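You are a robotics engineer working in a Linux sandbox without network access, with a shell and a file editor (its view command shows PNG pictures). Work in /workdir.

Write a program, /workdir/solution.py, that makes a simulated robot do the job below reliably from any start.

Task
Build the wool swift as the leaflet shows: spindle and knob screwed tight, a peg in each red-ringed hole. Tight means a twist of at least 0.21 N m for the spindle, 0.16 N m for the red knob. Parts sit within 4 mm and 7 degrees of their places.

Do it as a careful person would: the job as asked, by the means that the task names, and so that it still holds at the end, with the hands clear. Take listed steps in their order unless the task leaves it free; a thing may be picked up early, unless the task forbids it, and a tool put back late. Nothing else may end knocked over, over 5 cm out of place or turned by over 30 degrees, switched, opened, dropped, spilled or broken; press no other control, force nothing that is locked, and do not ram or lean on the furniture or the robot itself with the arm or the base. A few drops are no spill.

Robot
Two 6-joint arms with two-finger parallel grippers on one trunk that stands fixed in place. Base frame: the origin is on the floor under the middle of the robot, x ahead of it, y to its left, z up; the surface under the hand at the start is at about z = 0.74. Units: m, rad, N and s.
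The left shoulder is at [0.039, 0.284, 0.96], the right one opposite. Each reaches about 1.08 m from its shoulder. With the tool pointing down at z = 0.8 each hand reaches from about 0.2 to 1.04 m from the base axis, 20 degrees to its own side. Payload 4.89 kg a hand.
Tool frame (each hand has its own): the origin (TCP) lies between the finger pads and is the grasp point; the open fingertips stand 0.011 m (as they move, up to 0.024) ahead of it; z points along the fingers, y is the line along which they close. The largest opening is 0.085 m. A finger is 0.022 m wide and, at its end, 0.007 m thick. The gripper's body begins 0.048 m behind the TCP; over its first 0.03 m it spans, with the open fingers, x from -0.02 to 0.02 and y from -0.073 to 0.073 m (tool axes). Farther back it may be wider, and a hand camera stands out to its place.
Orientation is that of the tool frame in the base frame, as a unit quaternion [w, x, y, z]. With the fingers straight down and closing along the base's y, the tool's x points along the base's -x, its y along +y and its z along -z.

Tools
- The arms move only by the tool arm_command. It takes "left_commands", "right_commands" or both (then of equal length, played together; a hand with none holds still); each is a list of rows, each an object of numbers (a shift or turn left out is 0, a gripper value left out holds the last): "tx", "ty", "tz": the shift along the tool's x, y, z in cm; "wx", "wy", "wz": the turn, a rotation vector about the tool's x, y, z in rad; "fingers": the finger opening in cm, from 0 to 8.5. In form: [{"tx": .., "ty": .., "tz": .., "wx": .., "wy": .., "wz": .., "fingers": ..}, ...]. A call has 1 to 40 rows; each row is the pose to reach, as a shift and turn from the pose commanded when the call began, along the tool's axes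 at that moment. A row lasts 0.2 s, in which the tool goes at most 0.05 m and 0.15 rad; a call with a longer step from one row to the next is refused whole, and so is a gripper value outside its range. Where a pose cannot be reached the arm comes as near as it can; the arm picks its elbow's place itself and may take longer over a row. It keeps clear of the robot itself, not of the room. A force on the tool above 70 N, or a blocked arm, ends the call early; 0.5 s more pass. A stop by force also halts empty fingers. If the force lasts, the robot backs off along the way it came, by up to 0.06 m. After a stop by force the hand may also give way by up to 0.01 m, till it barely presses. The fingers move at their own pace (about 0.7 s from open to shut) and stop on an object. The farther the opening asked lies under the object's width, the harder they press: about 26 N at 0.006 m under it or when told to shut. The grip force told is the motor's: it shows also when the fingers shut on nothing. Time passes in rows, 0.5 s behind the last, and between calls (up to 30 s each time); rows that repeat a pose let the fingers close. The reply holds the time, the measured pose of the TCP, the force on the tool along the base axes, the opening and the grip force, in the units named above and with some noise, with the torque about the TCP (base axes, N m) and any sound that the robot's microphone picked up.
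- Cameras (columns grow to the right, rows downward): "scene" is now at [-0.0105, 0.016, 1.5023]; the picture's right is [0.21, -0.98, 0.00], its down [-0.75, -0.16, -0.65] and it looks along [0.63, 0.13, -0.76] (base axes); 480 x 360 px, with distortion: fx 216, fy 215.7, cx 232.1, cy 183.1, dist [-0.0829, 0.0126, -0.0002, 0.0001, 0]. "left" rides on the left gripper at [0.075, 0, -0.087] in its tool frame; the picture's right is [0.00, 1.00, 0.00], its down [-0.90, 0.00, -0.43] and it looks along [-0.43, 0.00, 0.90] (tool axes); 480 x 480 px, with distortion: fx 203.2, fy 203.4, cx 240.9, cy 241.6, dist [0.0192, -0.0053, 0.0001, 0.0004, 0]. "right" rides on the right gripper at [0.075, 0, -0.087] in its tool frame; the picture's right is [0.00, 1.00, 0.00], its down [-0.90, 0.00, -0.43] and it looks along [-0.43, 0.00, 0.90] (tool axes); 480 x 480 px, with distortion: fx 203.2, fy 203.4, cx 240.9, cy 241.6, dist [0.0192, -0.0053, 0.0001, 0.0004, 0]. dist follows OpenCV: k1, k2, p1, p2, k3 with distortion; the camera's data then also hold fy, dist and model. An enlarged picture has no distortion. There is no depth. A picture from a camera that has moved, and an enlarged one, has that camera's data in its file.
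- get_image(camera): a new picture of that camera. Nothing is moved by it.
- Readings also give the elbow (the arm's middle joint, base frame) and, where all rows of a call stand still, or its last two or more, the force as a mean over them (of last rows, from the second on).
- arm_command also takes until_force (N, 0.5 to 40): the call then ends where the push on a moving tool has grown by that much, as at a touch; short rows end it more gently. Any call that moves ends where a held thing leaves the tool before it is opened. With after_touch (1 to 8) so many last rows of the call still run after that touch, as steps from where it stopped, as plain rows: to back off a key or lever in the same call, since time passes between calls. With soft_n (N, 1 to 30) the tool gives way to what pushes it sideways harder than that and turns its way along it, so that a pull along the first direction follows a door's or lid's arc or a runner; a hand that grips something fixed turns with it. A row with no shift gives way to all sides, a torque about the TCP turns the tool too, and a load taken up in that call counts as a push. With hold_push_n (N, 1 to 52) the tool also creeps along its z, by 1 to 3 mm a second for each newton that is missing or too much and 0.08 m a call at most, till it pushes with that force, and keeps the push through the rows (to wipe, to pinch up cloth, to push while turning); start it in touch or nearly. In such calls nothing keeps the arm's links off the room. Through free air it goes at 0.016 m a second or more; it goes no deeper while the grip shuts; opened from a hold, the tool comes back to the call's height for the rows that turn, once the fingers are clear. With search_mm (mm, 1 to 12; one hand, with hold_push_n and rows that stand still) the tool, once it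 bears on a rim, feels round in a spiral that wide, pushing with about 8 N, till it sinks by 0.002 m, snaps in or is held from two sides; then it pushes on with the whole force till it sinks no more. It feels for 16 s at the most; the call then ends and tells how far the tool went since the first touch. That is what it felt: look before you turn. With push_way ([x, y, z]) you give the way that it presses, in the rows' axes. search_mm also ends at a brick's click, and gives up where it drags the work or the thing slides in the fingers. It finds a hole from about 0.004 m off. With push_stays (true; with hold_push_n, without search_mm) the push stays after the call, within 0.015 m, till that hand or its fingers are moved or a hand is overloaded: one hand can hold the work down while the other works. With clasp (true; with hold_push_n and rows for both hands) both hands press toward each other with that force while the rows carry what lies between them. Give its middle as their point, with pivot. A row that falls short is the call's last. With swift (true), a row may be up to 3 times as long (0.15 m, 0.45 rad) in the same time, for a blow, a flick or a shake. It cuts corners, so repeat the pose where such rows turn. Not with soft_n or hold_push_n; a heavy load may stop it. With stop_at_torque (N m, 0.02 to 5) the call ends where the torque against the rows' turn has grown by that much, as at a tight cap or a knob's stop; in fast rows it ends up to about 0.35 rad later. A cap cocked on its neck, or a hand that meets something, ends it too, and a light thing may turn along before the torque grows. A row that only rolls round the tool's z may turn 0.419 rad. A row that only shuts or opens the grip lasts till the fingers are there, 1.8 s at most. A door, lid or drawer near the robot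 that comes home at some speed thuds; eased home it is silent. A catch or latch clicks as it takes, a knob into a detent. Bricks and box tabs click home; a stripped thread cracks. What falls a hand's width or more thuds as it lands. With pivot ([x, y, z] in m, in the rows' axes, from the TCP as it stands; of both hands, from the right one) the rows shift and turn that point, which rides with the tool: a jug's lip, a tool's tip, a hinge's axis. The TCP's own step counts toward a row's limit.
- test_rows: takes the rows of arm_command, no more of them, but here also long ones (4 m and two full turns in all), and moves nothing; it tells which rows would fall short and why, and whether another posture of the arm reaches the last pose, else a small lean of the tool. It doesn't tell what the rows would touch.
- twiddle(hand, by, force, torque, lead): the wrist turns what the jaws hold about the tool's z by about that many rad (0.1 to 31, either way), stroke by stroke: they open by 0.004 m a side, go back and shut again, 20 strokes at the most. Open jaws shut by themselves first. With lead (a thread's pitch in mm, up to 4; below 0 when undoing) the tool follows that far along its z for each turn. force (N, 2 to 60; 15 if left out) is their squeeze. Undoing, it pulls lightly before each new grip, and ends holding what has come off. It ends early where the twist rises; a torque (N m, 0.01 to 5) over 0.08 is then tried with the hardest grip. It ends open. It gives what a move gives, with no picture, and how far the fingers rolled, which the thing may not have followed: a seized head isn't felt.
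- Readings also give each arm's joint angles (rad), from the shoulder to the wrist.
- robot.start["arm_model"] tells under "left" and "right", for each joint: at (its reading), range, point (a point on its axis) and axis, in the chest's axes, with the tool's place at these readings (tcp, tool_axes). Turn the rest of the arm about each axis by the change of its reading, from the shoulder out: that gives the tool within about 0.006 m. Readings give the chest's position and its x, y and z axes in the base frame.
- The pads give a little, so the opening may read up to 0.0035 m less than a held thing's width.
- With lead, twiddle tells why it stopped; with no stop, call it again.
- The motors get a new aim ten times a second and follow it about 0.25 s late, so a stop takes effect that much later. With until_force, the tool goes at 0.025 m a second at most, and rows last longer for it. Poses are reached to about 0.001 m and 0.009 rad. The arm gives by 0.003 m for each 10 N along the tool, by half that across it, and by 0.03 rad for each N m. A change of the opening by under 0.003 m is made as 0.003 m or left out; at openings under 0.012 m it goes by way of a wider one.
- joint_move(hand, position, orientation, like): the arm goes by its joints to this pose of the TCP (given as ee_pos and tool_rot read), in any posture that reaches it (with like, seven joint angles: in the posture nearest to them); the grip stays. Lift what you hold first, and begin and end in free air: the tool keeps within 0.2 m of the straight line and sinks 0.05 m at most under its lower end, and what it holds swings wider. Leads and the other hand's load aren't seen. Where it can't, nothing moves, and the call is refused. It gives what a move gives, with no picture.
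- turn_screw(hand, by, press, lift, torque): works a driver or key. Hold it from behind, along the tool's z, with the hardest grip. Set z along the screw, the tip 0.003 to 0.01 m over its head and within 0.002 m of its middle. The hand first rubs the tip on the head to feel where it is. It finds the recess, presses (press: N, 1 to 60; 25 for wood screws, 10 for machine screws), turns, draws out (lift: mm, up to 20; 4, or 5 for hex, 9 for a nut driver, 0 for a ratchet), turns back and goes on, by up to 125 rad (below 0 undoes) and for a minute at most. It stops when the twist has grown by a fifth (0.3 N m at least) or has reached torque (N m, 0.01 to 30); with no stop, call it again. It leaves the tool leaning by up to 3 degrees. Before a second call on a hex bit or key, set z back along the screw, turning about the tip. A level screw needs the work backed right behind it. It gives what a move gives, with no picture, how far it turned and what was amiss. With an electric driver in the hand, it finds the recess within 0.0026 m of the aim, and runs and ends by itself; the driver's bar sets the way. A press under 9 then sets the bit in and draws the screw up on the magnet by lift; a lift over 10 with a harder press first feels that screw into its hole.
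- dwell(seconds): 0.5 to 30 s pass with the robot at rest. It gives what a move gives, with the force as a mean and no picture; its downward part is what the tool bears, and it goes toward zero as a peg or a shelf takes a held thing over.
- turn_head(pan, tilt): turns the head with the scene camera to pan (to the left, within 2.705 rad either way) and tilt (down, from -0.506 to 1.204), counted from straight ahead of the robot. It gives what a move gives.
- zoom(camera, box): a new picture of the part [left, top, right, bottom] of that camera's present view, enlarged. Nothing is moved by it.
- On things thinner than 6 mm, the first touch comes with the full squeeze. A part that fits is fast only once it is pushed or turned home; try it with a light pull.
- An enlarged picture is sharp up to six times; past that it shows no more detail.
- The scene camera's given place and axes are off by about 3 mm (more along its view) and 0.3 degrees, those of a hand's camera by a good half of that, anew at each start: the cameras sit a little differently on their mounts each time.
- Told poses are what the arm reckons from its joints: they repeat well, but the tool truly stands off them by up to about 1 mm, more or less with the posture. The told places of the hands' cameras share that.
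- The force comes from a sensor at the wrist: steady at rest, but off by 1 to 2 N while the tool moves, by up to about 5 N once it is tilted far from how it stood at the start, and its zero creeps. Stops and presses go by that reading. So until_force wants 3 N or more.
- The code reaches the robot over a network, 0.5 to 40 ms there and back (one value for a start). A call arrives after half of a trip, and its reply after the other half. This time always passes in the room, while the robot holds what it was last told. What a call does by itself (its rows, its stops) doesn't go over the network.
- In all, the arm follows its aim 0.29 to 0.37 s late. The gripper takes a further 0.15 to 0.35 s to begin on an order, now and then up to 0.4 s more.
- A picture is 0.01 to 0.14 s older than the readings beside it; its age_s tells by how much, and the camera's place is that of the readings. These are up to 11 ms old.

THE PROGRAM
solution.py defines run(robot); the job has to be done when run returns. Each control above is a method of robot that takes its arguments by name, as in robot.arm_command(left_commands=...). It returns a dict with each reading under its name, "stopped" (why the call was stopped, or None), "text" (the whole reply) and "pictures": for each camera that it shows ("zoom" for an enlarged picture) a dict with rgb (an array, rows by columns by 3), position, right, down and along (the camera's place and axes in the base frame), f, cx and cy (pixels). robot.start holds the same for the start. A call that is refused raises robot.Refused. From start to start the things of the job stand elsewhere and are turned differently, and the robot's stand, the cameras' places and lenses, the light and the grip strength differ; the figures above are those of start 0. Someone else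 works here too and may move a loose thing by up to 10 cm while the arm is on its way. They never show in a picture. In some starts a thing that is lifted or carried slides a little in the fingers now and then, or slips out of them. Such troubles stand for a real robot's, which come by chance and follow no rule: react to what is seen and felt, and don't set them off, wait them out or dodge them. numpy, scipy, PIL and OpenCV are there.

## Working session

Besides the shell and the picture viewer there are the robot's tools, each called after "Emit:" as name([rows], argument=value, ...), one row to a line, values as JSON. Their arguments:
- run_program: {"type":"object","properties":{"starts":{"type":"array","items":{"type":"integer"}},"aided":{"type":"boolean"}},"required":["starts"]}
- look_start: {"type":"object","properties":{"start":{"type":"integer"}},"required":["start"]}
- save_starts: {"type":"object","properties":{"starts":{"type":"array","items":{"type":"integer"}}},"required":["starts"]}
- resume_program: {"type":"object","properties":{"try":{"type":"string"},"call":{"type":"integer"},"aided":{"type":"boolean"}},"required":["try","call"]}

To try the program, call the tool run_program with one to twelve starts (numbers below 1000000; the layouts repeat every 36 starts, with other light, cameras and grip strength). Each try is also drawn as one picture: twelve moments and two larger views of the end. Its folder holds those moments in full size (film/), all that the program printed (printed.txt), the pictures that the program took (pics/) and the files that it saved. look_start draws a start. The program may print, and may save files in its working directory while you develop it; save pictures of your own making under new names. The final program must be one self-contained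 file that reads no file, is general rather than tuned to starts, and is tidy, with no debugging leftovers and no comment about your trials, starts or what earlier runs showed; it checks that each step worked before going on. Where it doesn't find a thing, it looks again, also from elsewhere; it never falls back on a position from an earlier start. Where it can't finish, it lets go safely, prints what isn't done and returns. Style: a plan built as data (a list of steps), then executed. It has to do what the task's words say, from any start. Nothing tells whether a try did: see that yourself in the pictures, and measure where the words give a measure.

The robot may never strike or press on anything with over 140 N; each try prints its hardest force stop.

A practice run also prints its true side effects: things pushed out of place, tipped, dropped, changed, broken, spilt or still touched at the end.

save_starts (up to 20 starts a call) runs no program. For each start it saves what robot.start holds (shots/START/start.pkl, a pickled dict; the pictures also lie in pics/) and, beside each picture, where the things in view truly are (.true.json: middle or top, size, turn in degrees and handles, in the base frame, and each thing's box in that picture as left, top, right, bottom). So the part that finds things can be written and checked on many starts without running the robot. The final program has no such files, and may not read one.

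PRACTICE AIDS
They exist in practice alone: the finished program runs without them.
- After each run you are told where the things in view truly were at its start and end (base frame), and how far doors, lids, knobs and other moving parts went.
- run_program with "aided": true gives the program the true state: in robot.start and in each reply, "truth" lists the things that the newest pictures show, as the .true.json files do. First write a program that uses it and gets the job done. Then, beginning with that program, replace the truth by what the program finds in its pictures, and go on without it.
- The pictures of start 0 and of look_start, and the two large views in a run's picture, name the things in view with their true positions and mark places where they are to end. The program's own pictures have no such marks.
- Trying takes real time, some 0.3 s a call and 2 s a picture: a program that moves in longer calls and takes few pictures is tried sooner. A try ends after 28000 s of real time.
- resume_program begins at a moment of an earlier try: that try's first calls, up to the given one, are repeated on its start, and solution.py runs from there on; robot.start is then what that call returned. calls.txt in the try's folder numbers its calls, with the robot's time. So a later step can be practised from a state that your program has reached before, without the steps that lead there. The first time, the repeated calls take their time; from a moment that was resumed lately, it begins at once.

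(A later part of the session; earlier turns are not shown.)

```bash
cd /workdir && cat src/d_search.py && cat src/f_bench.py
```

```text
# ---------------------------------------------------------------- finding things anywhere on the table

HEIGHT_PLAY = twists_of(np.eye(4), (0, 0, 0.5))


def likeness(rgb, colour):
    """How well colours agree with a colour's spans, from 0 to 1."""
    red, green, blue = np.moveaxis(rgb + 0.02, -1, 0)
    miss = 0.0
    for value, (low, high), soft in zip((np.log(red / green), np.log(blue / green), green), colour, (0.05, 0.04, 0.12)):
        miss = miss + ((value - np.clip(value, low, high)) / soft) ** 2
    return np.exp(-miss)


def colour_share(pictures, kind, pose, others=()):
    """How well the visible spots of a thing show its colour."""
    points = carry(pose, kind.spots)
    found = [likeness(picture.colours_at(points), kind.colour)[picture.shows(points, (), others)]
             for picture in pictures]
    found = np.hstack(found)
    return float(found.mean()) if len(found) else 0.5


class TopView:
    """Pictures merged into a view from above of one level: its colours and its edges in eight directions.
    What other things hide in a picture is left out."""
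    CELL = 3 * MM
    LOW, HIGH = np.array([0.15, -0.66]), np.array([1.2, 1.08])

    def __init__(self, pictures, height, others=()):
        cells = np.rint((self.HIGH - self.LOW) / self.CELL).astype(int)
        xs, ys = (low + (np.arange(2 * count) - 0.5) * self.CELL / 2 for low, count in zip(self.LOW, cells))
        fine = np.stack([*np.meshgrid(xs, ys, indexing="ij"), np.full((len(xs), len(ys)), height)], -1)
        self.steepness = np.zeros(cells, np.float32)
        self.rgb = np.zeros((*cells, 3), np.float32)
        self.edges = np.zeros((8, *cells), np.float32)
        for picture in pictures:
            self.add(picture, fine, tuple(cells[::-1]), others)

    def add(self, picture, fine, size, others):
        sparse = fine[2::4, 2::4]
        shown, free = (picture.shows(sparse.reshape(-1, 3), (), cover).reshape(sparse.shape[:2])
                       for cover in ((), others))
        steepness = free * cv2.erode(shown.astype(np.uint8), np.ones((3, 3))) * unit(picture.eye - sparse)[..., 2]
        steepness = cv2.resize(steepness.astype(np.float32), size, interpolation=cv2.INTER_NEAREST)
        better = steepness > self.steepness
        rgb = picture.colours(picture.pixels(fine))
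        down, across = (cv2.Sobel(rgb, cv2.CV_32F, *order) / 8 for order in ((0, 1), (1, 0)))
        xx, yy, xy = (down ** 2).sum(-1), (across ** 2).sum(-1), (down * across).sum(-1)
        size_of_change = np.sqrt(np.hypot(xx - yy, 2 * xy))
        direction = np.arctan2(2 * xy, xx - yy) / 2
        for index in range(8):
            agreement = np.maximum(np.cos(2 * (direction - index * np.pi / 8)), 0) ** 2
            evidence = cv2.dilate(agreement * size_of_change / (size_of_change + 0.04), np.ones((3, 3), np.uint8))
            self.edges[index][better] = cv2.resize(evidence, size, interpolation=cv2.INTER_AREA)[better]
        self.rgb[better] = cv2.resize(rgb, size, interpolation=cv2.INTER_AREA)[better]
        self.steepness = np.maximum(self.steepness, steepness)

    def blank(self, points):
        """Gives the surroundings of these points the colour of no part."""
        taken = np.zeros(self.steepness.shape, np.uint8)
        cells = np.clip(np.rint((points[:, :2] - self.LOW) / self.CELL).astype(int), 0, np.array(taken.shape) - 1)
        taken[tuple(cells.T)] = 1
        self.rgb[cv2.dilate(taken, np.ones((5, 5), np.uint8)) > 0] = (0, 0, 1)

    def candidates(self, kind, rest):
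        """The most likely poses of a thing that rests so, best first."""
        eye = carry(inverse(rest), Z * 9.0)
        strokes = kind.shape.edges(eye)
        for solid in kind.shape.solids:
            strokes = strokes[~solid.hides(eye, strokes[:, 0], -0.3 * MM)]
        heights = carry(rest, strokes[:, 0])[:, 2]
        strokes = strokes[np.abs(heights - level_of(kind, rest)) < 11 * MM]
        strokes = strokes[np.linspace(0, len(strokes) - 1, min(len(strokes), 70)).astype(int)]
        rim = int(kind.radius / self.CELL) + 3
        layers = np.pad(np.vstack([self.edges, likeness(self.rgb, kind.colour)[None].astype(np.float32)]),
                        ((0, 0), (rim, rim), (rim, rim)))
        rows, columns = self.steepness.shape

        def mean_under(points, layer_numbers):
            total = np.zeros((rows, columns), np.float32)
            for (row, column), layer in zip(np.rint(points[:, :2] / self.CELL).astype(int) + rim, layer_numbers):
                total += layers[layer, row:row + rows, column:column + columns]
            return total / len(points)

        best, best_yaw = np.zeros((2, rows, columns), np.float32)
        for yaw in spread(0, kind.period_at(rest), 5 * MM / kind.radius)[:-1]:
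            pose = spin(Z * yaw) @ rest
            spans = strokes[:, 1] @ pose[:3, :3].T
            directions = np.rint(np.arctan2(spans[:, 1], spans[:, 0]) / (np.pi / 8) + 4).astype(int) % 8
            score = (mean_under(carry(pose, strokes[:, 0]), directions)
                     * (0.15 + mean_under(carry(pose, kind.spots), itertools.repeat(8))))
            best_yaw[score > best] = yaw
            best = np.maximum(best, score)
        for _ in range(80):
            row, column = np.unravel_index(best.argmax(), best.shape)
            yield frame((*(self.LOW + self.CELL * np.array([row, column])), 0), Z * best_yaw[row, column]) @ rest
            cv2.circle(best, (int(column), int(row)), max(4, int(0.3 * kind.radius / self.CELL)), 0.0, -1)

    def table_edges(self):
        """Where the blue top ends toward the robot, to the right and to the left."""
        red, _, blue = np.moveaxis(self.rgb + 0.02, -1, 0)
        blueness = np.log(blue / red)
        xs, ys = (low + self.CELL * np.arange(count) for low, count in zip(self.LOW, red.shape))
        seen = (self.steepness > 0) & (ys > -0.3) & (ys < 0.7)
        rows = np.flatnonzero((seen.sum(1) > 100) & (xs < 0.6))
        by_row = np.array([np.median(blueness[row, seen[row]]) for row in rows])
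        strong = [i for i in range(3, len(rows) - 5)
                  if np.median(by_row[i:i + 5]) - np.median(by_row[max(i - 5, 0):i]) > 0.07]
        front = rows[strong[0] + np.argmax(np.diff(by_row)[strong[0] - 1:strong[0] + 5]) if strong else 3]
        by_column = np.sort(np.where(self.steepness > 0, blueness, -1)[front:], 0)[-40]
        on_top = ys[by_column > np.median(by_column) - 0.12]
        return xs[front], on_top[0], on_top[-1]


def level_of(kind, rest):
    """The height at which a resting thing shows its outline best."""
    return float(carry(rest, kind.spots)[:, 2].mean())


def lengthwise(pose):
    """The bearing of a resting thing's long axis."""
    return bearing(pose[:3, 0] if is_upright(pose) else pose[:3, 2])


def flat_twists(kind, pose, reach, turn=None):
    """The motions left to a thing that rests on a top: along it and, unless it is an upright ring, about its normal."""
    turn = turn or min(reach * MM / kind.radius, kind.period_at(pose) / 2, 23 * DEG) / DEG
    return twists_of(spin(Z * lengthwise(pose)), (reach, reach, 0), (0, 0, turn))


def loose_twists(kind, pose, reach):
    """All motions of a thing that may lie askew, each moving its outline by up to so many mm."""
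    points = np.array(kind.shape.strokes)[:, 0]
    turns = [reach * MM / np.linalg.norm(np.cross(points, axis), axis=-1).max() / DEG for axis in (X, Y, Z)]
    return twists_of(pose, (reach, reach, reach), np.minimum(turns, 25) * (1, 1, not kind.is_round))


def shows_notch(pictures, pose, others):
    """Whether a foot has a notch on top; None if that is hidden."""
    views = [EdgeProfiles(picture, [(notch_shape(), pose)], others, 2 * MM) for picture in pictures]
    edges = np.hstack([view.strength.max(1) for view in views])
    return np.median(edges) > 0.028 if len(edges) > 3 else None


def shows_bore(picture, pose):
    """Whether the knob has a dark bore in its upper face."""
    face = carry(pose, Z * np.sign(pose[2, 2]) * 12 * MM)
    middle, ring = (np.median(picture.colours_at(face + radius * MM * level_directions(45))[:, 0])
                    for radius in (1.5, 8))
    return middle < 0.6 * ring


def side_agrees(pictures, kind, pose, others=()):
    """The two feet look the same but for the notch on top, and the knob's two ends but for the bore."""
    if kind is KNOB and is_upright(pose):
        return shows_bore(pictures[0], pose) == (pose[2, 2] < 0)
    if kind in (FOOT_BELOW, FOOT_ABOVE):
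        return shows_notch(pictures, pose, others) in (None, kind is FOOT_BELOW)
    return True


def looks_right(picture, part, found, others):
    """Whether a match shows the part and not something like it. Glare may hide the colour of one that fits well."""
    look = ([picture], part.kind, found.motion @ part.pose, others)
    return side_agrees(*look) and (found.support > WELL_MATCHED or colour_share(*look) > 0.3)


def note_crossing(picture, parts, moved, others):
    """Notes the angle at which the first two parts cross, as their notches have play. All have moved as given."""
    turns = []
    for bar in parts[:2]:
        pose = moved @ bar.pose
        cover = [solid.moved(moved) for part in parts if part is not bar for solid in part.solids()]
        twists = flat_twists(bar.kind, pose, 2.5, 2.5)
        found = match([picture], [(bar.kind.shape, pose)], others + cover, pose[:3, 3], twists, HEIGHT_PLAY)
        if found.support < WELL_MATCHED:
            return
        turns.append(turn_of(found.motion)[2])
    parts[1].pose = parts[1].pose @ spin(Z * (turns[1] - turns[0]))


def refit(pictures, kind, pose, reach, others=()):
    """The merit and the pose of a resting thing, fitted within so many mm of a guess.
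    A round thing is fitted to its best picture alone; it may be partly hidden, and glare may hide its colour."""
    shown = {picture: picture.shows(carry(pose, kind.spots), (), others).mean() for picture in pictures}
    near = [picture for picture in pictures if shown[picture]]
    if not near:
        return 0.0, pose
    if kind.is_round:
        near = [max(near, key=lambda picture: 5 * shown[picture] + unit(picture.eye - pose[:3, 3])[2])]
    found = match(near, [(kind.shape, pose)], others, pose[:3, 3], flat_twists(kind, pose, reach), HEIGHT_PLAY)
    fitted = found.motion @ pose
    colour = colour_share(near, kind, fitted, others)
    merit = found.support * (np.sqrt(colour * shown[near[0]]) if kind.is_round else colour)
    return merit * side_agrees(near, kind, fitted, others), raised(fitted, pose[2, 3] - fitted[2, 3])


# ---------------------------------------------------------------- what stands where

@dataclass(eq=False)
class Part:
    name: str
    kind: Kind
    pose: np.ndarray = None
    built: bool = False
    lost_at: np.ndarray = None

    def solids(self):
        return [solid.moved(self.pose) for solid in self.kind.shape.solids]

    def skin(self):
        return carry(self.pose, self.kind.shape.skin)

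    def lose(self, last_pose):
        self.pose, self.lost_at = None, last_pose


ON_TABLE = {"parts board": BOARD, "lower foot": FOOT_BELOW, "upper foot": FOOT_ABOVE, "dark arm": ARM_BELOW,
            "pale arm": ARM_ABOVE, "leaflet": LEAFLET, "spindle": SPINDLE}
# The board's kit, with the place of each part's origin on the board in mm.
ON_BOARD = {"spacer": (SPACER, (32, -45, 23)), "bearing ring": (BEARING, (-30, -75, 16.5)),
            "collar": (COLLAR, (32, -125, 16.5)), "knob": (KNOB, (35, 20, 24.5)),
            "peg 1": (PEG, (30, 80, 12)), "peg 2": (PEG, (-30, 80, 12)),
            "peg 3": (PEG, (30, 135, 12)), "peg 4": (PEG, (-30, 135, 12))}
TABLE_TOP = Solid(frame((0.8, 0.2, TABLE - 0.1)), np.array([0.6, 1.2, 0.1]))
SIGHTED = 0.35


def nearest_alike(part, pose):
    """Of the poses that look the same, the one turned least from the part's last."""
    if part.kind.period_at(pose) != np.pi:
        return pose
    return max(pose, pose @ spin(Z * np.pi), key=lambda each: each[:3, 0] @ part.pose[:3, 0])


class Bench:
    """The things on the table as last seen, and the room between them."""

    def __init__(self):
        self.parts = {name: Part(name, kind) for name, kind in ON_TABLE.items()}
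        self.parts.update({name: Part(name, kind) for name, (kind, _) in ON_BOARD.items()})
        self.edges = None

    def __getitem__(self, name):
        return self.parts[name]

    def solids(self, *but):
        return [solid for part in self.parts.values() if part.pose is not None and part not in but
                for solid in part.solids()]

    def skin(self, *but):
        return np.vstack([part.skin() for part in self.parts.values() if part.pose is not None and part not in but])

    def inland(self, points):
        """The least distance of the points from the table's edges."""
        front, right, left = self.edges
        return float(min(points[..., 0].min() - front, points[..., 1].min() - right, left - points[..., 1].max()))

    def top_near(self, pose, *but):
        """The height of the highest thing within a hand's width of a place."""
        points = np.vstack([self.skin(*but), np.r_[pose[:2, 3], TABLE]])
        return float(points[np.linalg.norm(points[:, :2] - pose[:2, 3], axis=-1) < 0.045, 2].max())

    def is_under_arms(self, place):
        """Whether the swift has its arms, and they can hide a place or keep a hand from it."""
        bar = self["pale arm"]
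        return bar.built and place[2] < bar.pose[2, 3] and gap_across(frame(place), bar.pose) < 0.3

    def may_rest(self, part, pose):
        """Whether a thing can be there: on the table, not inside another one, and the leaflet facing the robot."""
        middle, is_askew = carry(pose, part.kind.spots).mean(0), pose[0, 3] < 0.7 or pose[0, 0] < 0.85
        if self.inland(middle) < 8 * MM or (part.kind is LEAFLET and is_askew):
            return False
        placed, riding = Part(part.name, part.kind, pose), self.riding_on(part)
        others = [other for other in self.parts.values() if other.pose is not None and other not in riding]
        solids = self.solids(*riding)
        covered = np.mean(np.any([solid.distance(carry(pose, part.kind.spots)) < 1.5 * MM for solid in solids], 0))
        depths = [clearance(placed.skin(), solids)] + [clearance(other.skin(), placed.solids()) for other in others]
        return covered < 0.3 and min(depths) > -5 * MM

    def riding_on(self, part):
        """A part and all that goes with it when it is moved."""
        if part.kind is BOARD and part.pose is not None:
            kit = [self[name] for name in ON_BOARD if self[name].pose is not None and not self[name].built]
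            return [part] + [each for each in kit if clearance(each.skin(), part.solids()) < 2 * MM]
        return [other for other in self.parts.values() if other.built] if part.built else [part]

    def shift(self, part, moved):
        """Notes that a part has moved. When the swift's arms spin, its feet stay."""
        spins = part.built and part.kind in (ARM_BELOW, ARM_ABOVE)
        axis = self["spindle"].pose[:3, 3] if spins else None
        for other in self.riding_on(part):
            stays = spins and other.kind not in (ARM_BELOW, ARM_ABOVE, PEG)
            other.pose = (frame(carry(moved, axis) - axis) if stays else moved) @ other.pose

    def settled(self, part, pose):
        """The pose in which a thing rests on what is under it: on the lowest plane that lies above all of that."""
        own = carry(pose, part.kind.shape.skin)
        ground = frame((*own.mean(0)[:2], own[:, 2].min()), Z * lengthwise(pose))
        half = np.abs(carry(inverse(ground), own)).max(0)[:2]
        under = carry(inverse(ground), self.skin(part))
        corners = [(*(half * signs), TABLE - ground[2, 3]) for signs in itertools.product((1, -1), repeat=2)]
        under = np.vstack([under[(np.abs(under[:, :2]) < half - MM).all(-1)], corners])
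        plane = linprog((1, 0, 0), -np.c_[np.ones(len(under)), under[:, :2]], -under[:, 2], bounds=(None, None)).x
        return ground @ frame(Z * plane[0], swing(Z, unit(np.r_[-plane[1:], 1]))) @ inverse(ground) @ pose

    def grounded(self, part, pose, eye):
        """The pose, shifted along the line of sight until the thing just touches what is behind it."""
        solids, sight = self.solids(part) + [TABLE_TOP], unit(pose[:3, 3] - eye)
        shifted = [frame(sight * depth * MM) @ pose for depth in range(12, -13, -1)]
        return next((each for each in shifted if clearance(carry(each, part.kind.shape.skin), solids) > -MM), pose)

    def sightings_in_holes(self, pictures, part):
        """(merit, pose) pairs for a peg that has dropped into the mouth of a free hole, upright or leaning."""
        board, bars = self["parts board"], (self["dark arm"], self["pale arm"])
        holes = [board.pose @ frame(np.array(place) * MM) for kind, place in ON_BOARD.values() if kind is PEG]
        holes += [bar.pose @ frame(np.array([x, 0, 9]) * MM) for bar in bars for x in (RED_RING, -RED_RING)]
        leans = [np.eye(4)] + [spin(axis * 25 * DEG) @ frame(Z * 10 * MM) for axis in level_directions(45)]
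        others, twists = self.solids(part), twists_of(np.eye(4), (2, 2, 0), (9, 9, 0))
        for hole in holes:
            if clearance(carry(hole, PEG.spots[2:]), others) > 0:
                poses, mouth = [hole @ lean for lean in leans], hole[:3, 3]
                fits = [match(pictures, [(PEG.shape, pose)], others, mouth, twists, HEIGHT_PLAY) for pose in poses]
                found, pose = max(zip(fits, poses), key=lambda pair: pair[0].support)
                if found.support > MATCHED:
                    yield found.support, found.motion @ pose

    def sightings(self, pictures, part, rest, lift):
        """(merit, pose) pairs for a part that rests so on the table or, with a lift, on other things."""
        rest, is_lost = raised(rest, TABLE + lift), part.lost_at is not None
        others = self.solids(*self.riding_on(part)) if is_lost else []
        view = TopView(pictures, level_of(part.kind, rest), others)
        if is_lost and not lift:
            view.blank(self.skin(*self.riding_on(part)))
        guesses = view.candidates(part.kind, rest)
        if lift:
            pairs = ((guess, self.settled(part, guess)) for guess in itertools.islice(guesses, 40))
            guesses = (pose for guess, pose in pairs if abs(pose[2, 3] - guess[2, 3]) < 14 * MM
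                       and np.linalg.norm(turn_of(pose @ inverse(guess))) < 24 * DEG)
        guesses = (pose for pose in guesses if self.may_rest(part, pose))
        reach = 14 if part.kind is SPINDLE else 12 if lift else 6
        return [refit(pictures, part.kind, pose, reach, others)
                for pose in itertools.islice(guesses, 8 if is_lost and not lift else 4)]

    def spot(self, pictures, part, lifts=(0,), near=None):
        """Poses at which the pictures may show a part, the most likely first.
        Little shows of the leaflet's sides, so the order of its guesses tells more than their merits."""
        found = [(merit, pose, 1.2 * bool(lift)) for lift, rest in itertools.product(lifts, part.kind.rests)
                 for merit, pose in self.sightings(pictures, part, rest, lift)]
        if part.kind is LEAFLET:
            return [pose for merit, pose, _ in found if merit > SIGHTED / 2]
        if part.kind is PEG:
            found += [(merit, pose, 0.6) for merit, pose in self.sightings_in_holes(pictures, part)]
        least = SIGHTED if near is None else SIGHTED / 2
        ranked = [(merit / (1 + oddness + (0 if near is None else gap(pose, near) / 0.4)), pose)
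                  for merit, pose, oddness in found if merit > least]
        return [pose for _, pose in sorted(ranked, key=lambda each: -each[0])]

    def read_survey(self, pictures):
        """Notes the things that have not been seen yet. Tells the names of those still missing."""
        self.edges = self.edges or TopView(pictures, TABLE).table_edges()
        for name in ON_TABLE:
            part = self[name]
            if part.pose is None:
                part.pose = next(iter(self.spot(pictures, part)), None)
                if part.kind is BOARD and part.pose is not None:
                    self.stock_board(pictures)
        return [name for name in ON_TABLE if self[name].pose is None and name != "leaflet"]

    def review(self, pictures, but):
        """Notes the new place of each thing on the table that the pictures should show, but do not."""
        for part in (self[name] for name in ON_TABLE if name != "leaflet"):
            is_base = part.name == "lower foot"
            if part is but or part.pose is None or (part.built and not is_base):
                continue
            spots = carry(part.pose, part.kind.spots)
            in_view = np.any([picture.shows(spots) for picture in pictures], 0).mean() > 0.6
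            if in_view and refit(pictures, part.kind, part.pose, 6, self.solids(part))[0] < SIGHTED:
                near = [pose for pose in self.spot(pictures, part) if gap(pose, part.pose) < 0.15]
                if near:
                    self.shift(part, nearest_alike(part, near[0]) @ inverse(part.pose))

    def stock_board(self, pictures):
        """Expects the kit at its places on the board, whichever way round the board shows its colours."""
        def kit(board):
            return {name: board @ frame(np.array(place) * MM) for name, (_, place) in ON_BOARD.items()}
        board = self["parts board"]
        board.pose = max(board.pose, board.pose @ spin(Z * np.pi), key=lambda pose: sum(
            colour_share(pictures, self[name].kind, place) for name, place in kit(pose).items()))
        for name, pose in kit(board.pose).items():
            self[name].pose = pose

    def room(self, arm, pose, opening, solids):
        """The least distance from the arm at a tool pose to the solids and the table; negative if out of reach."""
        posture = arm.posture(pose)
        if posture is None:
            return -1.0
        solids = solids + [TABLE_TOP]
        least = clearance(carry(pose, hand_skin(round(opening / MM))), solids)
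        for (start, end), radius in zip(itertools.pairwise(posture.joints), (0.055, 0.06, 0.085)):
            least = min(least, clearance(np.linspace(start, end, 8), solids, radius + least) - radius)
        return least

    def squeeze(self, arm, tool, opening, solids):
        """How tight it is for the open hand to come down to a tool pose. The tips may end close above a top."""
        if self.room(arm, tool, opening, solids) < 0.5 * MM:
            return np.inf
        rooms = (self.room(arm, raised(tool, height * MM), opening, solids) for height in (9, 28, 50))
        return 2 * crowding(min(rooms), 2.5 * MM, 10 * MM)

    def choose_site(self, left, right, *but):
        """The cost and a pose for the lower foot that leaves room for the whole swift, in reach of both hands."""
        lower, upper, pale = self["lower foot"], self["upper foot"], self["pale arm"]
        others = self.solids(lower, upper, *but)
        tall = self.solids(*(self[name] for name in ON_TABLE if name != "leaflet"))
        pegs = np.array([part.pose[:3, 3] for part in self.parts.values() if part.kind is PEG])
        foot = FOOT_BELOW.shape.skin[::7]
        cross = np.vstack([foot, carry(spin(Z * np.pi / 2), foot)])
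        spokes = [toward(angle) for angle in (45, 135, 225, 315)]
        swift = np.array([spoke * length + Z * 0.02 for spoke in spokes for length in np.linspace(0.05, 0.2, 8)])

        def judge(site):
            feet, arms = carry(site, cross), carry(site, swift)
            cost = crowding(self.inland(feet), 0.012, 0.035) + 3 * crowding(self.inland(arms), -0.1, 0.1)
            cost += crowding(clearance(feet, others, 0.06), 0.018, 0.06)
            cost += crowding(clearance(carry(site, foot), upper.solids(), 0.05), 0.018, 0.05)
            cost += crowding(clearance(arms, tall, 0.12), 0.06, 0.12)
            cost += crowding(np.linalg.norm((arms - pale.pose[:3, 3])[:, :2], axis=-1).min(), 0.08, 0.14)
            cost += 3 * crowding(np.linalg.norm((pegs - site[:3, 3])[:, :2], axis=-1).min(), 0.1, 0.245)
            reaches = [(left, site[:3, 3])] + [(right, carry(site, spoke * RED_RING * MM)) for spoke in spokes]
            for arm, place in reaches if np.isfinite(cost) else ():
                posture = arm.posture(pointing(place + Z * 0.2, bearing(place - arm.base)))
                cost += crowding(posture.spare if posture else -1, 0.01, 0.08)
            return cost, site

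        xs, ys = spread(self.edges[0] + 0.12, 0.72, 0.02), spread(-0.15, 0.45, 0.02)
        places = itertools.product(xs, ys, range(0, 180, 15))
        options = [(np.hypot(x - 0.52, y - 0.12) / 0.12 + 0.1 * abs(np.cos(2 * yaw * DEG)),
                    frame((x, y, TABLE), Z * yaw * DEG) @ FOOT_BELOW.rests[0]) for x, y, yaw in places]
        return cheapest(options, judge)

    def free_places(self, part, near, rests, taken=()):
        """(cost, pose) pairs for setting a part down on the table: the nearest places that have room round them."""
        def cost(pose):
            points = carry(pose, part.kind.shape.skin[::3])
            return (gap_across(pose, near) / 0.15 + crowding(self.inland(points), 0.03, 0.08)
                    + crowding(clearance(points, others, 0.07), 0.025, 0.07))

        others = [*self.solids(part), *taken]
        grid = itertools.product(spread(self.edges[0] + 0.07, 0.8, 0.05), spread(-0.25, 0.6, 0.05), rests)
        poses = [frame((x, y, TABLE), Z * yaw) @ rest
                 for x, y, rest in grid for yaw in spread(0, part.kind.period_at(rest), 30 * DEG)[:-1]]
        places = ((cost(pose), pose) for pose in sorted(poses, key=lambda pose: gap_across(pose, near)))
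        return list(itertools.islice((place for place in places if np.isfinite(place[0])), 200))
```

```bash
cd /workdir && cat src/h_moves.py && cat src/c_vision.py && cat src/j_plan.py
```

```text
# ---------------------------------------------------------------- moving about and looking

# Rounds of views over the table: hand, x, y, yaw and outward lean in degrees.
SURVEYS = ((("left", 0.5, 0.5, 0, 0), ("left", 0.8, 0.5, 0, 10),
            ("right", 0.5, -0.15, 0, 0), ("right", 0.8, -0.15, 0, 10)),
           (("right", 0.62, -0.3, 90, 0), ("right", 0.8, -0.05, 0, 20), ("right", 0.5, 0.1, 0, 0),
            ("left", 0.75, 0.2, 0, 10), ("left", 0.62, 0.65, -90, 0)))
HIGH = 1.06
# How far above the table a lost part is looked for: it may lie on the board, on a bar or against the swift.
LIFTS = np.array([0, 22, 45, 68, 89]) * MM


class Mover:
    """Takes the hands over the table without touching anything, and keeps track of the things on it."""

    def __init__(self, robot):
        self.link = Link(robot)
        self.left, self.right = self.arms = [Arm(self.link, side) for side in ("left", "right")]
        self.bench = Bench()
        self.holder = None

    def obstacles(self, arm, *but):
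        other = self.right if arm is self.left else self.left
        return self.bench.solids(arm.held, *but) + other.solids() + [CAMERA_BODY.moved(other.pose)]

    def travel(self, arm, goal, fingers=None):
        """Rises, crosses and comes down to the goal, on the lowest way that is clear. Fingers narrow beforehand."""
        for other in self.arms:
            if other not in (arm, self.holder):
                self.park(other)
        if fingers is not None and fingers < arm.opening - 15 * MM:
            arm.play([arm.aim], fingers)
        self.cross(arm, goal, fingers)

    def park(self, arm):
        goal = pointing((0.4, 0.65 * arm.outward, HIGH))
        if gap(arm.pose, goal) > 0.02:
            self.cross(arm, goal)

    @staticmethod
    def ways(arm, start, goal):
        """(cost, waypoints) pairs, the lower the cheaper. A load may stay low for a share of the way."""
        for rise in (0, 0.025, 0.05, 0.08, 0.12, 0.17, 0.24):
            height = max(start[2, 3], goal[2, 3]) + rise
            first, last = (arm.within_reach(raised(pose, height - pose[2, 3])) for pose in (start, goal))
            middle = arm.between(first, last, [0.5])[0]
            central = pointing((np.clip(middle[0, 3], 0.5, 0.6), *middle[1:3, 3]), bearing(-middle[:3, 0]))
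            yield rise / 0.1, [first, last]
            yield rise / 0.1 + 1, [first, central, last]
            for share, lift in itertools.product((0.7, 0.5, 0.3), (0, 0.025)):
                knee, under = arm.between(first, last, [share])[0], height - start[2, 3] - lift
                if arm.held and under > 0.02 and gap(first, last) > 0.1:
                    yield (rise - share * under) / 0.1, [raised(first, -under), raised(knee, -under), knee, last]

    def cross(self, arm, goal, fingers=None):
        start, solids = arm.pose, self.obstacles(arm)
        opening = max(arm.opening, fingers or 0)

        def room(pose):
            least = self.bench.room(arm, pose, opening, solids)
            if arm.held:
                load = carry(pose @ arm.grasp, arm.held.kind.shape.skin[::2])
                least = min(least, clearance(load, solids + [TABLE_TOP]))
            return least

        def judge(way):
            cost = 0.0
            for first, second in itertools.pairwise(way):
                for pose in arm.leg(first, second, 0.02):
                    cost = max(cost, 3 * crowding(room(pose), 4 * MM, 25 * MM))
                    if np.isinf(cost):
                        return cost, None
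            ends = arm.leg(start, way[0], 0.02)[1:] + arm.leg(goal, way[-1], 0.02)[1:]
            return cost if all(room(pose) > 0 for pose in ends) else np.inf, way

        way = cheapest(self.ways(arm, start, goal), judge)[1]
        if way is None:
            raise Trouble(f"no clear way for the {arm.side} arm")
        arm.move(*way, goal, fingers=fingers)

    def overview(self, views):
        """Wide pictures from high above the table."""
        pictures = []
        for side, x, y, yaw, lean in views:
            arm = getattr(self, side)
            self.travel(arm, arm.within_reach(pointing((x, y, HIGH), yaw * DEG, -Y * lean * DEG)), fingers=85 * MM)
            pictures += [arm.zoom(box) for box in ((0, 25, 245, 270), (235, 25, 480, 270))]
        return pictures

    def searches(self, pose):
        """Sets of wide pictures: first from above a place, then of the whole table."""
        x, y = np.clip(pose[:2, 3], (0.45, -0.4), (0.82, 0.8))
        side = "left" if y > 0.1 else "right"
        return map(self.overview, (((side, x, y, 0, 5), (side, x - 0.05, y, 90 * np.sign(0.1 - y), 0)), *SURVEYS))

    def whereabouts(self, part):
        """Sets a part's pose to one guess after another: where it was, then what the searches show."""
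        if part.pose is not None:
            yield
        print(f"Looking for the {part.name}.")
        board = self.bench["parts board"]
        known, on_board, tried = part.pose, part in self.bench.riding_on(board), []
        last = part.lost_at if known is None else known
        for pictures in self.searches(last):
            board_was, part.pose = board.pose, known
            self.bench.review(pictures, part)
            if on_board and gap(board.pose, board_was) > 0:
                known = last = part.pose
                yield
            part.lose(last)
            fresh = (pose for pose in self.bench.spot(pictures, part, LIFTS, last)
                     if all(gap(pose, old) > 6 * MM or pose[:3, 2] @ old[:3, 2] < 0.9 for old in tried))
            for part.pose in itertools.islice(fresh, 4):
                tried.append(part.pose)
                yield
        part.lose(last)

    def hover(self, pose):
        """Takes the nearer of the hands that reach it over a place, to look at it. Tells which."""
        place = np.r_[pose[:2, 3], self.bench.top_near(pose) + 0.06]
        able = [arm for arm in self.arms if np.isfinite(arm.strain(pointing(place, bearing(place - arm.base))))]
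        arm = min(able or self.arms, key=lambda each: gap(each.pose, pose))
        self.travel(arm, arm.overhead(place), fingers=85 * MM)
        return arm

    def find_swift(self):
        """Makes sure of where the feet stand."""
        feet = [self.bench[name] for name in ("lower foot", "upper foot") if self.bench[name].built]
        for pictures in self.searches(feet[0].pose):
            self.bench.review(pictures, None)
            arm, centre = self.hover(feet[0].pose), feet[0].pose[:3, 3]
            if self.track(self.close_up(arm, centre, 0.13), feet, centre):
                return
        raise Trouble("the feet were not found")

    def close_up(self, arm, focus, radius):
        """A picture of the surroundings of a point and of the near parts of what the hand holds."""
        points = focus + radius * level_directions(45)
        if arm.held:
            load = carry(arm.load, arm.held.kind.shape.skin)
            points = np.vstack([points, load[np.linalg.norm((load - focus)[:, :2], axis=-1) < radius] + Z * 8 * MM])
        return arm.picture_of(points)

    def track(self, picture, parts, centre, spans=((8,),), cover=(), enough=MATCHED):
        """Fits resting parts that move as one to a picture, within one span of mm and degrees after another.
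        Tells whether they were there."""
        def fit():
            bodies = [(part.kind.shape, part.pose) for part in parts]
            searches = (np.vstack([flat_twists(first.kind, first.pose, *span), picture.doubt]) for span in spans)
            return best_of(match([picture], bodies, others, centre, twists, HEIGHT_PLAY) for twists in searches)

        first, others = parts[0], [*self.bench.solids(*parts), *cover]
        found = fit()
        if sum(not part.kind.is_round for part in parts) == 2:
            note_crossing(picture, parts, found.motion, others)
            found = fit()
        moved = raised(found.motion, centre[2] - carry(found.motion, centre)[2])
        is_there = found.support > enough and (first.built or looks_right(picture, first, found, others))
        if is_there:
            self.bench.shift(first, moved)
        return is_there

    def sees(self, arm, part, reach=8):
        """Looks at a resting part, and notes exactly where it is if it is there. One that was lost may lie askew."""
        kind, middle = part.kind, carry(part.pose, part.kind.spots).mean(0)
        picture = self.close_up(arm, middle, min(kind.radius, 0.09) + 2 * reach * MM)
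        enough = 0.7 if kind.is_round and not kind.has_tip else MATCHED
        follow = functools.partial(self.track, picture, [part], part.pose[:3, 3], ((reach,), (2 * reach,)))
        if part.lost_at is None or arm.correction is None:
            return follow(enough=enough)
        if follow(enough=WELL_MATCHED):
            return True
        others, twists = self.bench.solids(part), loose_twists(kind, part.pose, 10)
        found = match([picture], [(kind.shape, part.pose)], others, middle, twists, HEIGHT_PLAY)
        is_there = found.support > enough and looks_right(picture, part, found, others)
        if is_there:
            part.pose = self.bench.grounded(part, found.motion @ part.pose, picture.eye)
        return is_there

    def check_grasp(self, arm, picture):
        """Notes how the held part sits in the fingers, as it may have slid. A peg may also hang askew by its head."""
        arm.check_load()
        part, tool = arm.held, arm.pose
        searches = [twists_of(tool, (2, 2, 0), (0, 1.5, 0)), twists_of(tool, (8, 3, 8), (0, 12, 0))]
        if part.kind is PEG:
            searches.insert(1, np.vstack([twists_of(np.eye(4), (0, 0, 16)), twists_of(tool, (3, 1, 0), (6, 12, 0))]))
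        pads, play = carry(tool, Z * 15 * MM), twists_of(tool, (0, 0, 0.3), (0.3, 0, 0.3))
        found = best_of(match([picture], [(part.kind.shape, arm.load)], self.bench.solids(part), pads, twists, play)
                        for twists in searches)
        if found.support < 0.45:
            raise Trouble(f"the {part.name} is not seen in the fingers")
        arm.grasp = inverse(tool) @ found.motion @ arm.load
        part.pose = arm.load


# ---------------------------------------------------------------- pictures and edge matching

MATCHED, WELL_MATCHED = 0.55, 0.78
TABLE_TINT = np.array([-0.09, 0.0, 0.07])


class Picture:
    """A picture with its camera's pose, corrected once its mount is known, and the solids of the camera's hand.
    The cast is the camera's error in log(colour / green); burnt-out whites do not have it."""

    def __init__(self, data, correction, hand, cast=0.0):
        self.told = frame(data["position"])
        self.told[:3, :3] = np.stack([data["right"], data["down"], data["along"]], -1)
        self.pose = self.told if correction is None else self.told @ correction
        self.doubt = twists_of(np.eye(4), (0, 0, 8 if correction is None else 0))
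        self.focal = float(data["f"])
        self.centre = np.array([data["cx"], data["cy"]], float)
        rgb = cv2.GaussianBlur(np.asarray(data["rgb"], np.float32) / 255, (0, 0), 0.8)
        self.rgb = rgb * np.exp(-np.float32(cast) * np.minimum(10 * (1 - rgb.min(-1, keepdims=True)), 1))
        self.hand = hand

    @property
    def eye(self):
        return self.pose[:3, 3]

    def pixels(self, points):
        local = carry(inverse(self.pose), points)
        return self.focal * local[..., :2] / np.maximum(local[..., 2:], 1e-3) + self.centre

    def colours(self, pixels):
        maps = pixels.reshape(len(pixels), -1, 2).astype(np.float32)
        found = cv2.remap(self.rgb, maps, None, cv2.INTER_LINEAR, borderMode=cv2.BORDER_REPLICATE)
        return found.reshape(*pixels.shape[:-1], 3)

    def colours_at(self, points):
        return self.colours(self.pixels(points)[None])[0]

    def shows(self, points, own=(), others=()):
        """Which points lie in the picture, hidden neither by their own thing nor by anything else."""
        pixels = self.pixels(points)
        shown = ((pixels > 3) & (pixels < np.array(self.rgb.shape[1::-1]) - 4)).all(-1)
        nearer = points + 2 * MM * unit(self.eye - points)
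        for solids, margin, ends in ((own, -0.25, points), (others, 0.8, nearer), (self.hand, 1.5, points)):
            for solid in solids:
                shown[shown] &= ~solid.hides(self.eye, ends[shown], margin * MM)
        return shown

    def colour_cast(self):
        """The cast, judged by the table's top, which shows it a little more than the parts do."""
        top = spots(range(420, 950, 10), range(-300, 700, 10), [TABLE / MM])
        rgb = self.colours_at(top)[self.shows(top)] + 0.02
        return 0.8 * (np.median(np.log(rgb / rgb[:, 1:2]), 0) - TABLE_TINT) if len(rgb) > 500 else 0.0


class EdgeProfiles:
    """How strongly a picture changes across each visible stroke of a model, near where it is expected."""

    def __init__(self, picture, bodies, others, reach):
        own = [solid.moved(pose) for shape, pose in bodies for solid in shape.solids]
        points, spans = [], []
        for shape, pose in bodies:
            strokes = shape.edges(carry(inverse(pose), picture.eye))
            points.append(carry(pose, strokes[:, 0]))
            spans.append(strokes[:, 1] @ pose[:3, :3].T)
        points, spans = np.vstack(points), np.vstack(spans)
        shown = picture.shows(points, own, others)
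        self.picture, self.points = picture, points[shown]
        self.pixels = picture.pixels(self.points)
        along = picture.pixels(self.points + spans[shown]) - self.pixels
        self.normals = unit(along)[:, ::-1] * (1, -1)
        self.scale = picture.focal / np.linalg.norm(self.points - picture.eye, axis=-1)
        self.half = int(min(reach * self.scale.max(initial=0), 150)) + 4
        self.strength = np.zeros((len(self.points), 2 * self.half + 1), np.float32)
        if len(self.points):
            across = np.arange(-self.half - 1, self.half + 2)[None, :, None, None] * self.normals[:, None, None]
            taps = np.linspace(-0.8, 0.8, 5)[None, None, :, None] * along[:, None, None]
            colour = picture.colours(self.pixels[:, None, None] + across + taps).mean(2)
            self.strength = np.linalg.norm(colour[:, 2:] - colour[:, :-2], axis=-1) / 2

    def shifts(self, twists, centre):
        """Pixels by which each stroke moves along its normal, for each small motion about a centre."""
        moves = twists[:, None, :3] + np.cross(twists[:, None, 3:], self.points - centre)
        moved = self.picture.pixels(self.points + moves * 0.01)
        return ((moved - self.pixels) * self.normals).sum(-1).T / 0.01

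    def votes(self, shifts, slack):
        """For each column of shifts, the summed edge evidence within some slack of the shifted strokes."""
        evidence = self.strength / (self.strength + 0.03)
        width = 2 * int(round(slack * np.median(self.scale))) + 1
        evidence = cv2.blur(cv2.dilate(evidence, np.ones((1, width), np.uint8)), (width, 1))
        columns = np.clip(np.rint(shifts).astype(int) + self.half, 0, 2 * self.half)
        return np.take_along_axis(evidence, columns, 1).sum(0)

    def nearest(self, slack):
        """The offset in pixels of the best edge near each stroke, and the trust in it."""
        strength = self.strength
        offsets = np.arange(1 - self.half, self.half)
        left, middle, right = strength[:, :-2], strength[:, 1:-1], strength[:, 2:]
        width = np.maximum(slack * self.scale, 1.2)[:, None]
        merit = (middle >= left) * (middle > right) * middle / (middle + 0.02) * np.exp(-0.5 * (offsets / width) ** 2)
        rows, best = np.arange(len(merit)), merit.argmax(1)
        left, middle, right = left[rows, best], middle[rows, best], right[rows, best]
        fraction = np.clip((right - left) / np.maximum(2 * (2 * middle - left - right), 1e-6), -0.5, 0.5)
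        return offsets[best] + fraction, merit[rows, best]


def twists_of(axes, shift=(0, 0, 0), turn=(0, 0, 0)):
    """Motions along and about the axes of a pose, by these mm and degrees; those of size zero are left out."""
    rows = [np.r_[axis * size * MM, 0, 0, 0] for axis, size in zip(axes[:3, :3].T, shift) if size]
    rows += [np.r_[0, 0, 0, axis * size * DEG] for axis, size in zip(axes[:3, :3].T, turn) if size]
    return np.array(rows).reshape(-1, 6)


def motion(twist, centre):
    return frame(centre + twist[:3], twist[3:]) @ frame(-centre)


@dataclass
class Match:
    """The motion that brings a model onto the picture's edges, and the share of strokes that found one,
    taken for the motion that they pin down worst."""
    motion: np.ndarray
    support: float
    strokes: int


def match(pictures, bodies, others, centre, wide, fine):
    """Fits rigidly joined bodies: a search over the wide motions, then least squares over all motions."""
    points = np.vstack([carry(pose, np.array(shape.strokes)[:, 0]) for shape, pose in bodies]) - centre
    travels = np.linalg.norm(wide[:, None, :3] + np.cross(wide[:, None, 3:], points), axis=-1).max(-1)
    fineness, shares = (20, (1.0, 0.22)) if len(wide) < 5 else (6, (1.0, 0.5, 0.25, 0.12))

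    def profiles(moved, reach):
        placed = [(shape, moved @ pose) for shape, pose in bodies]
        found = [EdgeProfiles(picture, placed, others, reach) for picture in pictures]
        return [each for each in found if len(each.points)]

    moved = np.eye(4)
    for share in shares:
        slack = max(share * travels.max() / fineness, 0.15 * MM)
        steps = [spread(-share, share, 2.001 * slack / travel) for travel in travels]
        grid = np.stack(np.meshgrid(*steps), -1).reshape(-1, len(wide))
        views = profiles(moved, share * travels.sum())
        if not views:
            return Match(np.eye(4), 0.0, 0)
        votes = sum(view.votes(view.shifts(wide, carry(moved, centre)) @ grid.T, slack) for view in views)
        best = grid[np.argmax(votes * (1 - 0.01 * (grid ** 2).sum(-1)))]
        moved = motion(best @ wide, carry(moved, centre)) @ moved

    twists = np.vstack([wide, fine])
    total = np.zeros(len(twists))
    for slack in (0.9, 0.6, 0.4, 0.3, 0.3):
        views = profiles(moved, (slack + 0.5) * 2 * MM)
        if not views:
            return Match(np.eye(4), 0.0, 0)
        shifts = np.vstack([view.shifts(twists, carry(moved, centre)) for view in views])
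        offsets, trust = np.hstack([view.nearest(slack * MM) for view in views])
        weighted = shifts.T * trust / 1.5 ** 2
        step = np.linalg.solve(weighted @ shifts + np.eye(len(twists)), weighted @ offsets - total)
        total += step
        moved = motion(step @ twists, carry(moved, centre)) @ moved
    trust = np.hstack([view.nearest(0.5 * MM)[1] for view in views])
    telling = np.c_[np.ones(len(trust)), shifts[:, :len(wide)] ** 2]
    return Match(moved, float(((trust > 0.25) @ telling / (telling.sum(0) + 1e-9)).min()), len(trust))


def best_of(matches):
    """The best of some matches, taken in the order of their likelihood; a good one ends the choice."""
    best = None
    for found in matches:
        if best is None or found.support > best.support + 0.08:
            best = found
        if best.support > WELL_MATCHED:
            break
    return best


def mount_correction(pictures, shape, pose, others):
    """How the camera truly sits, from pictures of one resting part taken with the hand turned differently."""
    mount_sizes, part_twists = ((2.5, 2.5, 2.5), (0.25, 0.25, 0.25)), twists_of(np.eye(4), (9, 9, 0.3), (0, 0, 3))
    lying = twists_of(np.eye(4), (10, 10, 8), (0, 0, 2))
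    centre = pose[:3, 3]
    rows, offsets, trusts, correction = [], [], [], inverse(pictures[0].told) @ pictures[0].pose
    for picture in pictures:
        found = match([picture], [(shape, pose)], others, centre, lying, twists_of(np.eye(4), turn=(0.3, 0.3, 0)))
        if found.support < MATCHED:
            continue
        view = EdgeProfiles(picture, [(shape, found.motion @ pose)], others, MM)
        offset, trust = view.nearest(0.3 * MM)
        expected = picture.pixels(carry(inverse(found.motion), view.points))
        offsets.append(offset + ((view.pixels - expected) * view.normals).sum(-1))
        trusts.append(trust)
        rows.append(np.hstack([-view.shifts(twists_of(picture.pose, *mount_sizes), picture.eye),
                               view.shifts(part_twists, centre)]))
    if len(rows) < 3:
        raise Trouble("too few good pictures to check the camera's mount")
    shifts, offsets = np.vstack(rows), np.hstack(offsets)
    weighted = shifts.T * np.hstack(trusts) / 3.0 ** 2
    step = np.linalg.solve(weighted @ shifts + np.eye(shifts.shape[1]), weighted @ offsets)
    if np.average((shifts @ step - offsets) ** 2, weights=np.hstack(trusts)) > 2.5 ** 2:
        raise Trouble("the pictures for checking the camera's mount disagree")
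    return correction @ motion(step[:6] @ twists_of(np.eye(4), *mount_sizes), np.zeros(3))


# ---------------------------------------------------------------- the plan

@dataclass(eq=False)
class Step:
    """What is to be done, by which skill, and whether it may change places with the like steps after it."""
    words: str
    skill: object
    arguments: tuple = ()
    in_any_order: bool = False


def fitting(words, name, seat, in_any_order=False):
    return Step(words, Builder.fit, (name, seat), in_any_order)


BASE = ("upper foot", "spindle")
CROSS = ("dark arm", "spindle")
SPINDLE_SEAT = Seat("upper foot", (0, 0, 20), 0, 13.5, 7.5, ("lower foot",))
ARM_SEAT = Seat("lower foot", (0, 0, 67), 45, 40, 0, BASE)
KNOB_SEAT = Seat("pale arm", (0, 0, 32), 0, 3.7, 7.7, CROSS)
SPINDLE_SCREWING = Screwing(Hold(30, 8, 12), Hold(1.5, 32, 12), -6, 0.21)
KNOB_SCREWING = Screwing(KNOB.holds[0], KNOB.holds[0], -12.5, 0.16)
PLAN = [
    Step("find the parts", Builder.survey),
    Step("make room for the swift", Builder.make_room, ("spindle",)),
    Step("lay the lower foot, notch up", Builder.found, ("lower foot",)),
    Step("check the cameras", Builder.calibrate, ("lower foot",)),
    fitting("lay the upper foot across it", "upper foot", Seat("lower foot", (0, 0, 0), 90, 13)),
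    fitting("stand the spindle in the feet", "spindle", SPINDLE_SEAT),
    Step("screw the spindle tight", Builder.screw, ("spindle", SPINDLE_SEAT, SPINDLE_SCREWING)),
    fitting("slide on the wooden spacer", "spacer", Seat("lower foot", (0, 0, 38), 0, 71, 0, BASE)),
    fitting("slide on the bearing ring", "bearing ring", Seat("lower foot", (0, 0, 53.5), 0, 49, 0, BASE)),
    fitting("slide on the dark arm, notch up", "dark arm", ARM_SEAT),
    fitting("lay the pale arm across it", "pale arm", Seat("dark arm", (0, 0, 0), 90, 31, 0, ("spindle",))),
    fitting("slide on the brass collar", "collar", Seat("pale arm", (0, 0, 13.5), 0, 22, 0, CROSS)),
    fitting("set the red knob on the spindle", "knob", KNOB_SEAT),
    Step("keep the arms off the feet's ends", Builder.align, (ARM_SEAT,)),
    Step("screw the knob tight", Builder.screw, ("knob", KNOB_SEAT, KNOB_SCREWING)),
    Step("set the arms between the feet", Builder.align, (ARM_SEAT,)),
    fitting("put in peg 1", "peg 1", Seat("dark arm", (RED_RING, 0, 9), 0, 15), in_any_order=True),
    fitting("put in peg 2", "peg 2", Seat("dark arm", (-RED_RING, 0, 9), 0, 15), in_any_order=True),
    fitting("put in peg 3", "peg 3", Seat("pale arm", (RED_RING, 0, 9), 0, 15), in_any_order=True),
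    fitting("put in peg 4", "peg 4", Seat("pale arm", (-RED_RING, 0, 9), 0, 15), in_any_order=True),
    Step("check the arms' angle", Builder.align, (ARM_SEAT,)),
    Step("move the hands clear", Builder.withdraw),
]
TRIES = 10


def run(robot):
    """Carries out the plan. After a trouble the hands are freed and the step is tried again, if need be later."""
    builder, steps, failures = Builder(robot), list(PLAN), dict.fromkeys(PLAN, 0)
    while steps:
        step = steps[0]
        if succeeds(step.skill, builder, *step.arguments):
            print(f"Done: {steps.pop(0).words}.")
            continue
        failures[step] += 1
        if not builder.recover() or failures[step] == TRIES:
            succeeds(builder.withdraw)
            print(f"Not done: {'; '.join(each.words for each in steps)}.")
            return
        if step.in_any_order and failures[step] > 1:
            steps.insert(sum(each.in_any_order for each in steps) - 1, steps.pop(0))
```

```bash
cd /workdir && cat dev/off.py; ls runs | tail -14; cat runs/066_start233/printed.txt | head -40; cat runs/066_start232/printed.txt | head -40
```

```text
import glob,pickle,json,sys,time
import numpy as np
np.set_printoptions(precision=4,suppress=True,linewidth=200)
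def source():
    return ''.join(open(f).read() for f in sorted(glob.glob('/workdir/src/*.py')))
G={'__name__':'__main__'}
exec(compile(source(),'solution','exec'),G)
globals().update({k:v for k,v in G.items() if not k.startswith('__')})
def truth(s):
    T={}
    for f in glob.glob(f'/workdir/shots/{s}/pics/*.true.json'):
        for t in json.load(open(f))['things']: T[(t['name'],tuple(t['centre']))]=t
    return list(T.values())
def survey(s):
    out=pickle.load(open(f'/workdir/runs/007_start{s}/survey.pkl','rb'))
    return [Picture(d,np.eye(4),[x.moved(p) for x in hand_solids(w)]) for side,d,p,w in out]
STARTS=[1,2,3,4,5,6,8,10,12,14,16,17]
def u8(a): return (np.clip(a,0,1)*255).astype(np.uint8)
def save(p,im): cv2.imwrite(p,np.ascontiguousarray(im[:,:,::-1]))
def vstack(ims):
    w=max(i.shape[1] for i in ims); return np.vstack([np.pad(i,((0,4),(0,w-i.shape[1]),(0,0))) for i in ims])
def hstack(ims):
    h=max(i.shape[0] for i in ims); return np.hstack([np.pad(i,((0,h-i.shape[0]),(0,4),(0,0))) for i in ims])
def grid(ims,c): return vstack([hstack(ims[i:i+c]) for i in range(0,len(ims),c)])
from PIL import Image
def data_of(run,n):
    f=glob.glob(f'/workdir/runs/{run}*/pics/{n:03d}_zoom.json')[0]
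    d=json.load(open(f)); d['rgb']=np.array(Image.open(f[:-5]+'.png').convert('RGB')); return d
def draw(picture,bodies,others=(),k=1.5,base=None):
    im=np.ascontiguousarray(cv2.resize(u8(picture.rgb),None,fx=k,fy=k,interpolation=cv2.INTER_CUBIC)) if base is None else base
    v=EdgeProfiles(picture,bodies,others,MM); off,tr=v.nearest(0.3*MM)
    for px,t in zip(v.pixels,tr): cv2.circle(im,tuple(np.rint(((px+0.5)*k-0.5)*8).astype(int).tolist()),10,(0,255,0) if t>0.25 else (255,0,0),-1,cv2.LINE_AA,3)
    return im
def mm(v): return '('+' '.join(f'{x*1000:.1f}' for x in np.atleast_1d(v))+')'
def dg(v): return '('+' '.join(f'{x/DEG:.2f}' for x in np.atleast_1d(v))+')'
def shot(run,n):
    d=pickle.load(open(glob.glob(f'/workdir/runs/{run}*/p{n:03d}.pkl')[0],'rb')); t=d['told']
    P=Picture(dict(position=t[:3,3],right=t[:3,0],down=t[:3,1],along=t[:3,2],f=d['focal'],cx=d['centre'][0],cy=d['centre'][1],rgb=cv2.imdecode(d['rgb'],1)),inverse(t)@d['pose'],[s.moved(d['tool']) for s in hand_solids(d['opening'])])
    P.d=d; P.bench=Bench()
    for k,(p,b) in d['parts'].items(): P.bench[k].pose,P.bench[k].built=p,b
    return P
RUNS={int(f.split('start')[1]):f.split('/')[-1] for f in sorted(glob.glob('/workdir/runs/03[0-3]_start*'))}
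def shot(run,n):
    d=pickle.load(open((glob.glob(f'/workdir/runs/{run}/p{n:03d}.pkl') or glob.glob(f'/workdir/runs/{run}*/p{n:03d}.pkl'))[0],'rb')); t=d['told']; c=inverse(t)@d['pose']
    P=Picture(dict(position=t[:3,3],right=t[:3,0],down=t[:3,1],along=t[:3,2],f=d['focal'],cx=d['centre'][0],cy=d['centre'][1],rgb=cv2.imdecode(d['rgb'],1)),None if np.allclose(d['pose'],t) else c,[s.moved(d['tool']) for s in hand_solids(d['opening'])])
    P.d=d; P.bench=Bench()
    for k,(p,b) in d['parts'].items(): P.bench[k].pose,P.bench[k].built=p,b
    return P
065_start256
065_start292
066_start228
066_start229
066_start230
066_start231
066_start232
066_start233
066_start234
066_start235
066_start236
066_start237
066_start238
066_start328
Done: find the parts.
Done: make room for the swift.
Looking for the lower foot.
Trouble: the lower foot is not seen where it was expected.
Trouble: the lower foot is not seen where it was expected.
Trouble: the lower foot is not seen where it was expected.
Trouble: the lower foot is not seen where it was expected.
Trouble: the lower foot is not seen where it was expected.
Trouble: the lower foot is not seen where it was expected.
Trouble: the lower foot is not seen where it was expected.
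Trouble: the lower foot was not found.
Looking for the lower foot.
Done: lay the lower foot, notch up.
Done: check the cameras.
Done: lay the upper foot across it.
Done: stand the spindle in the feet.
Done: screw the spindle tight.
Done: slide on the wooden spacer.
Done: slide on the bearing ring.
Done: slide on the dark arm, notch up.
Done: lay the pale arm across it.
Done: slide on the brass collar.
Done: set the red knob on the spindle.
Done: keep the arms off the feet's ends.
Done: screw the knob tight.
Done: set the arms between the feet.
Done: put in peg 1.
Done: put in peg 2.
Done: put in peg 3.
Done: put in peg 4.
Done: check the arms' angle.
Done: move the hands clear.
Done: find the parts.
Done: make room for the swift.
Done: lay the lower foot, notch up.
Done: check the cameras.
Done: lay the upper foot across it.
Looking for the spindle.
Trouble: the spindle is not seen where it was expected.
Trouble: the spindle is not seen where it was expected.
Trouble: the spindle is not seen where it was expected.
Trouble: the spindle is not seen where it was expected.
Trouble: the spindle is not seen where it was expected.
Trouble: the spindle is not seen where it was expected.
Done: stand the spindle in the feet.
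Done: screw the spindle tight.
Done: slide on the wooden spacer.
Done: slide on the bearing ring.
Done: slide on the dark arm, notch up.
Done: lay the pale arm across it.
Done: slide on the brass collar.
Done: set the red knob on the spindle.
Done: keep the arms off the feet's ends.
Done: screw the knob tight.
Done: set the arms between the feet.
Done: put in peg 1.
Done: put in peg 2.
Done: put in peg 3.
Done: put in peg 4.
Done: check the arms' angle.
Done: move the hands clear.
```

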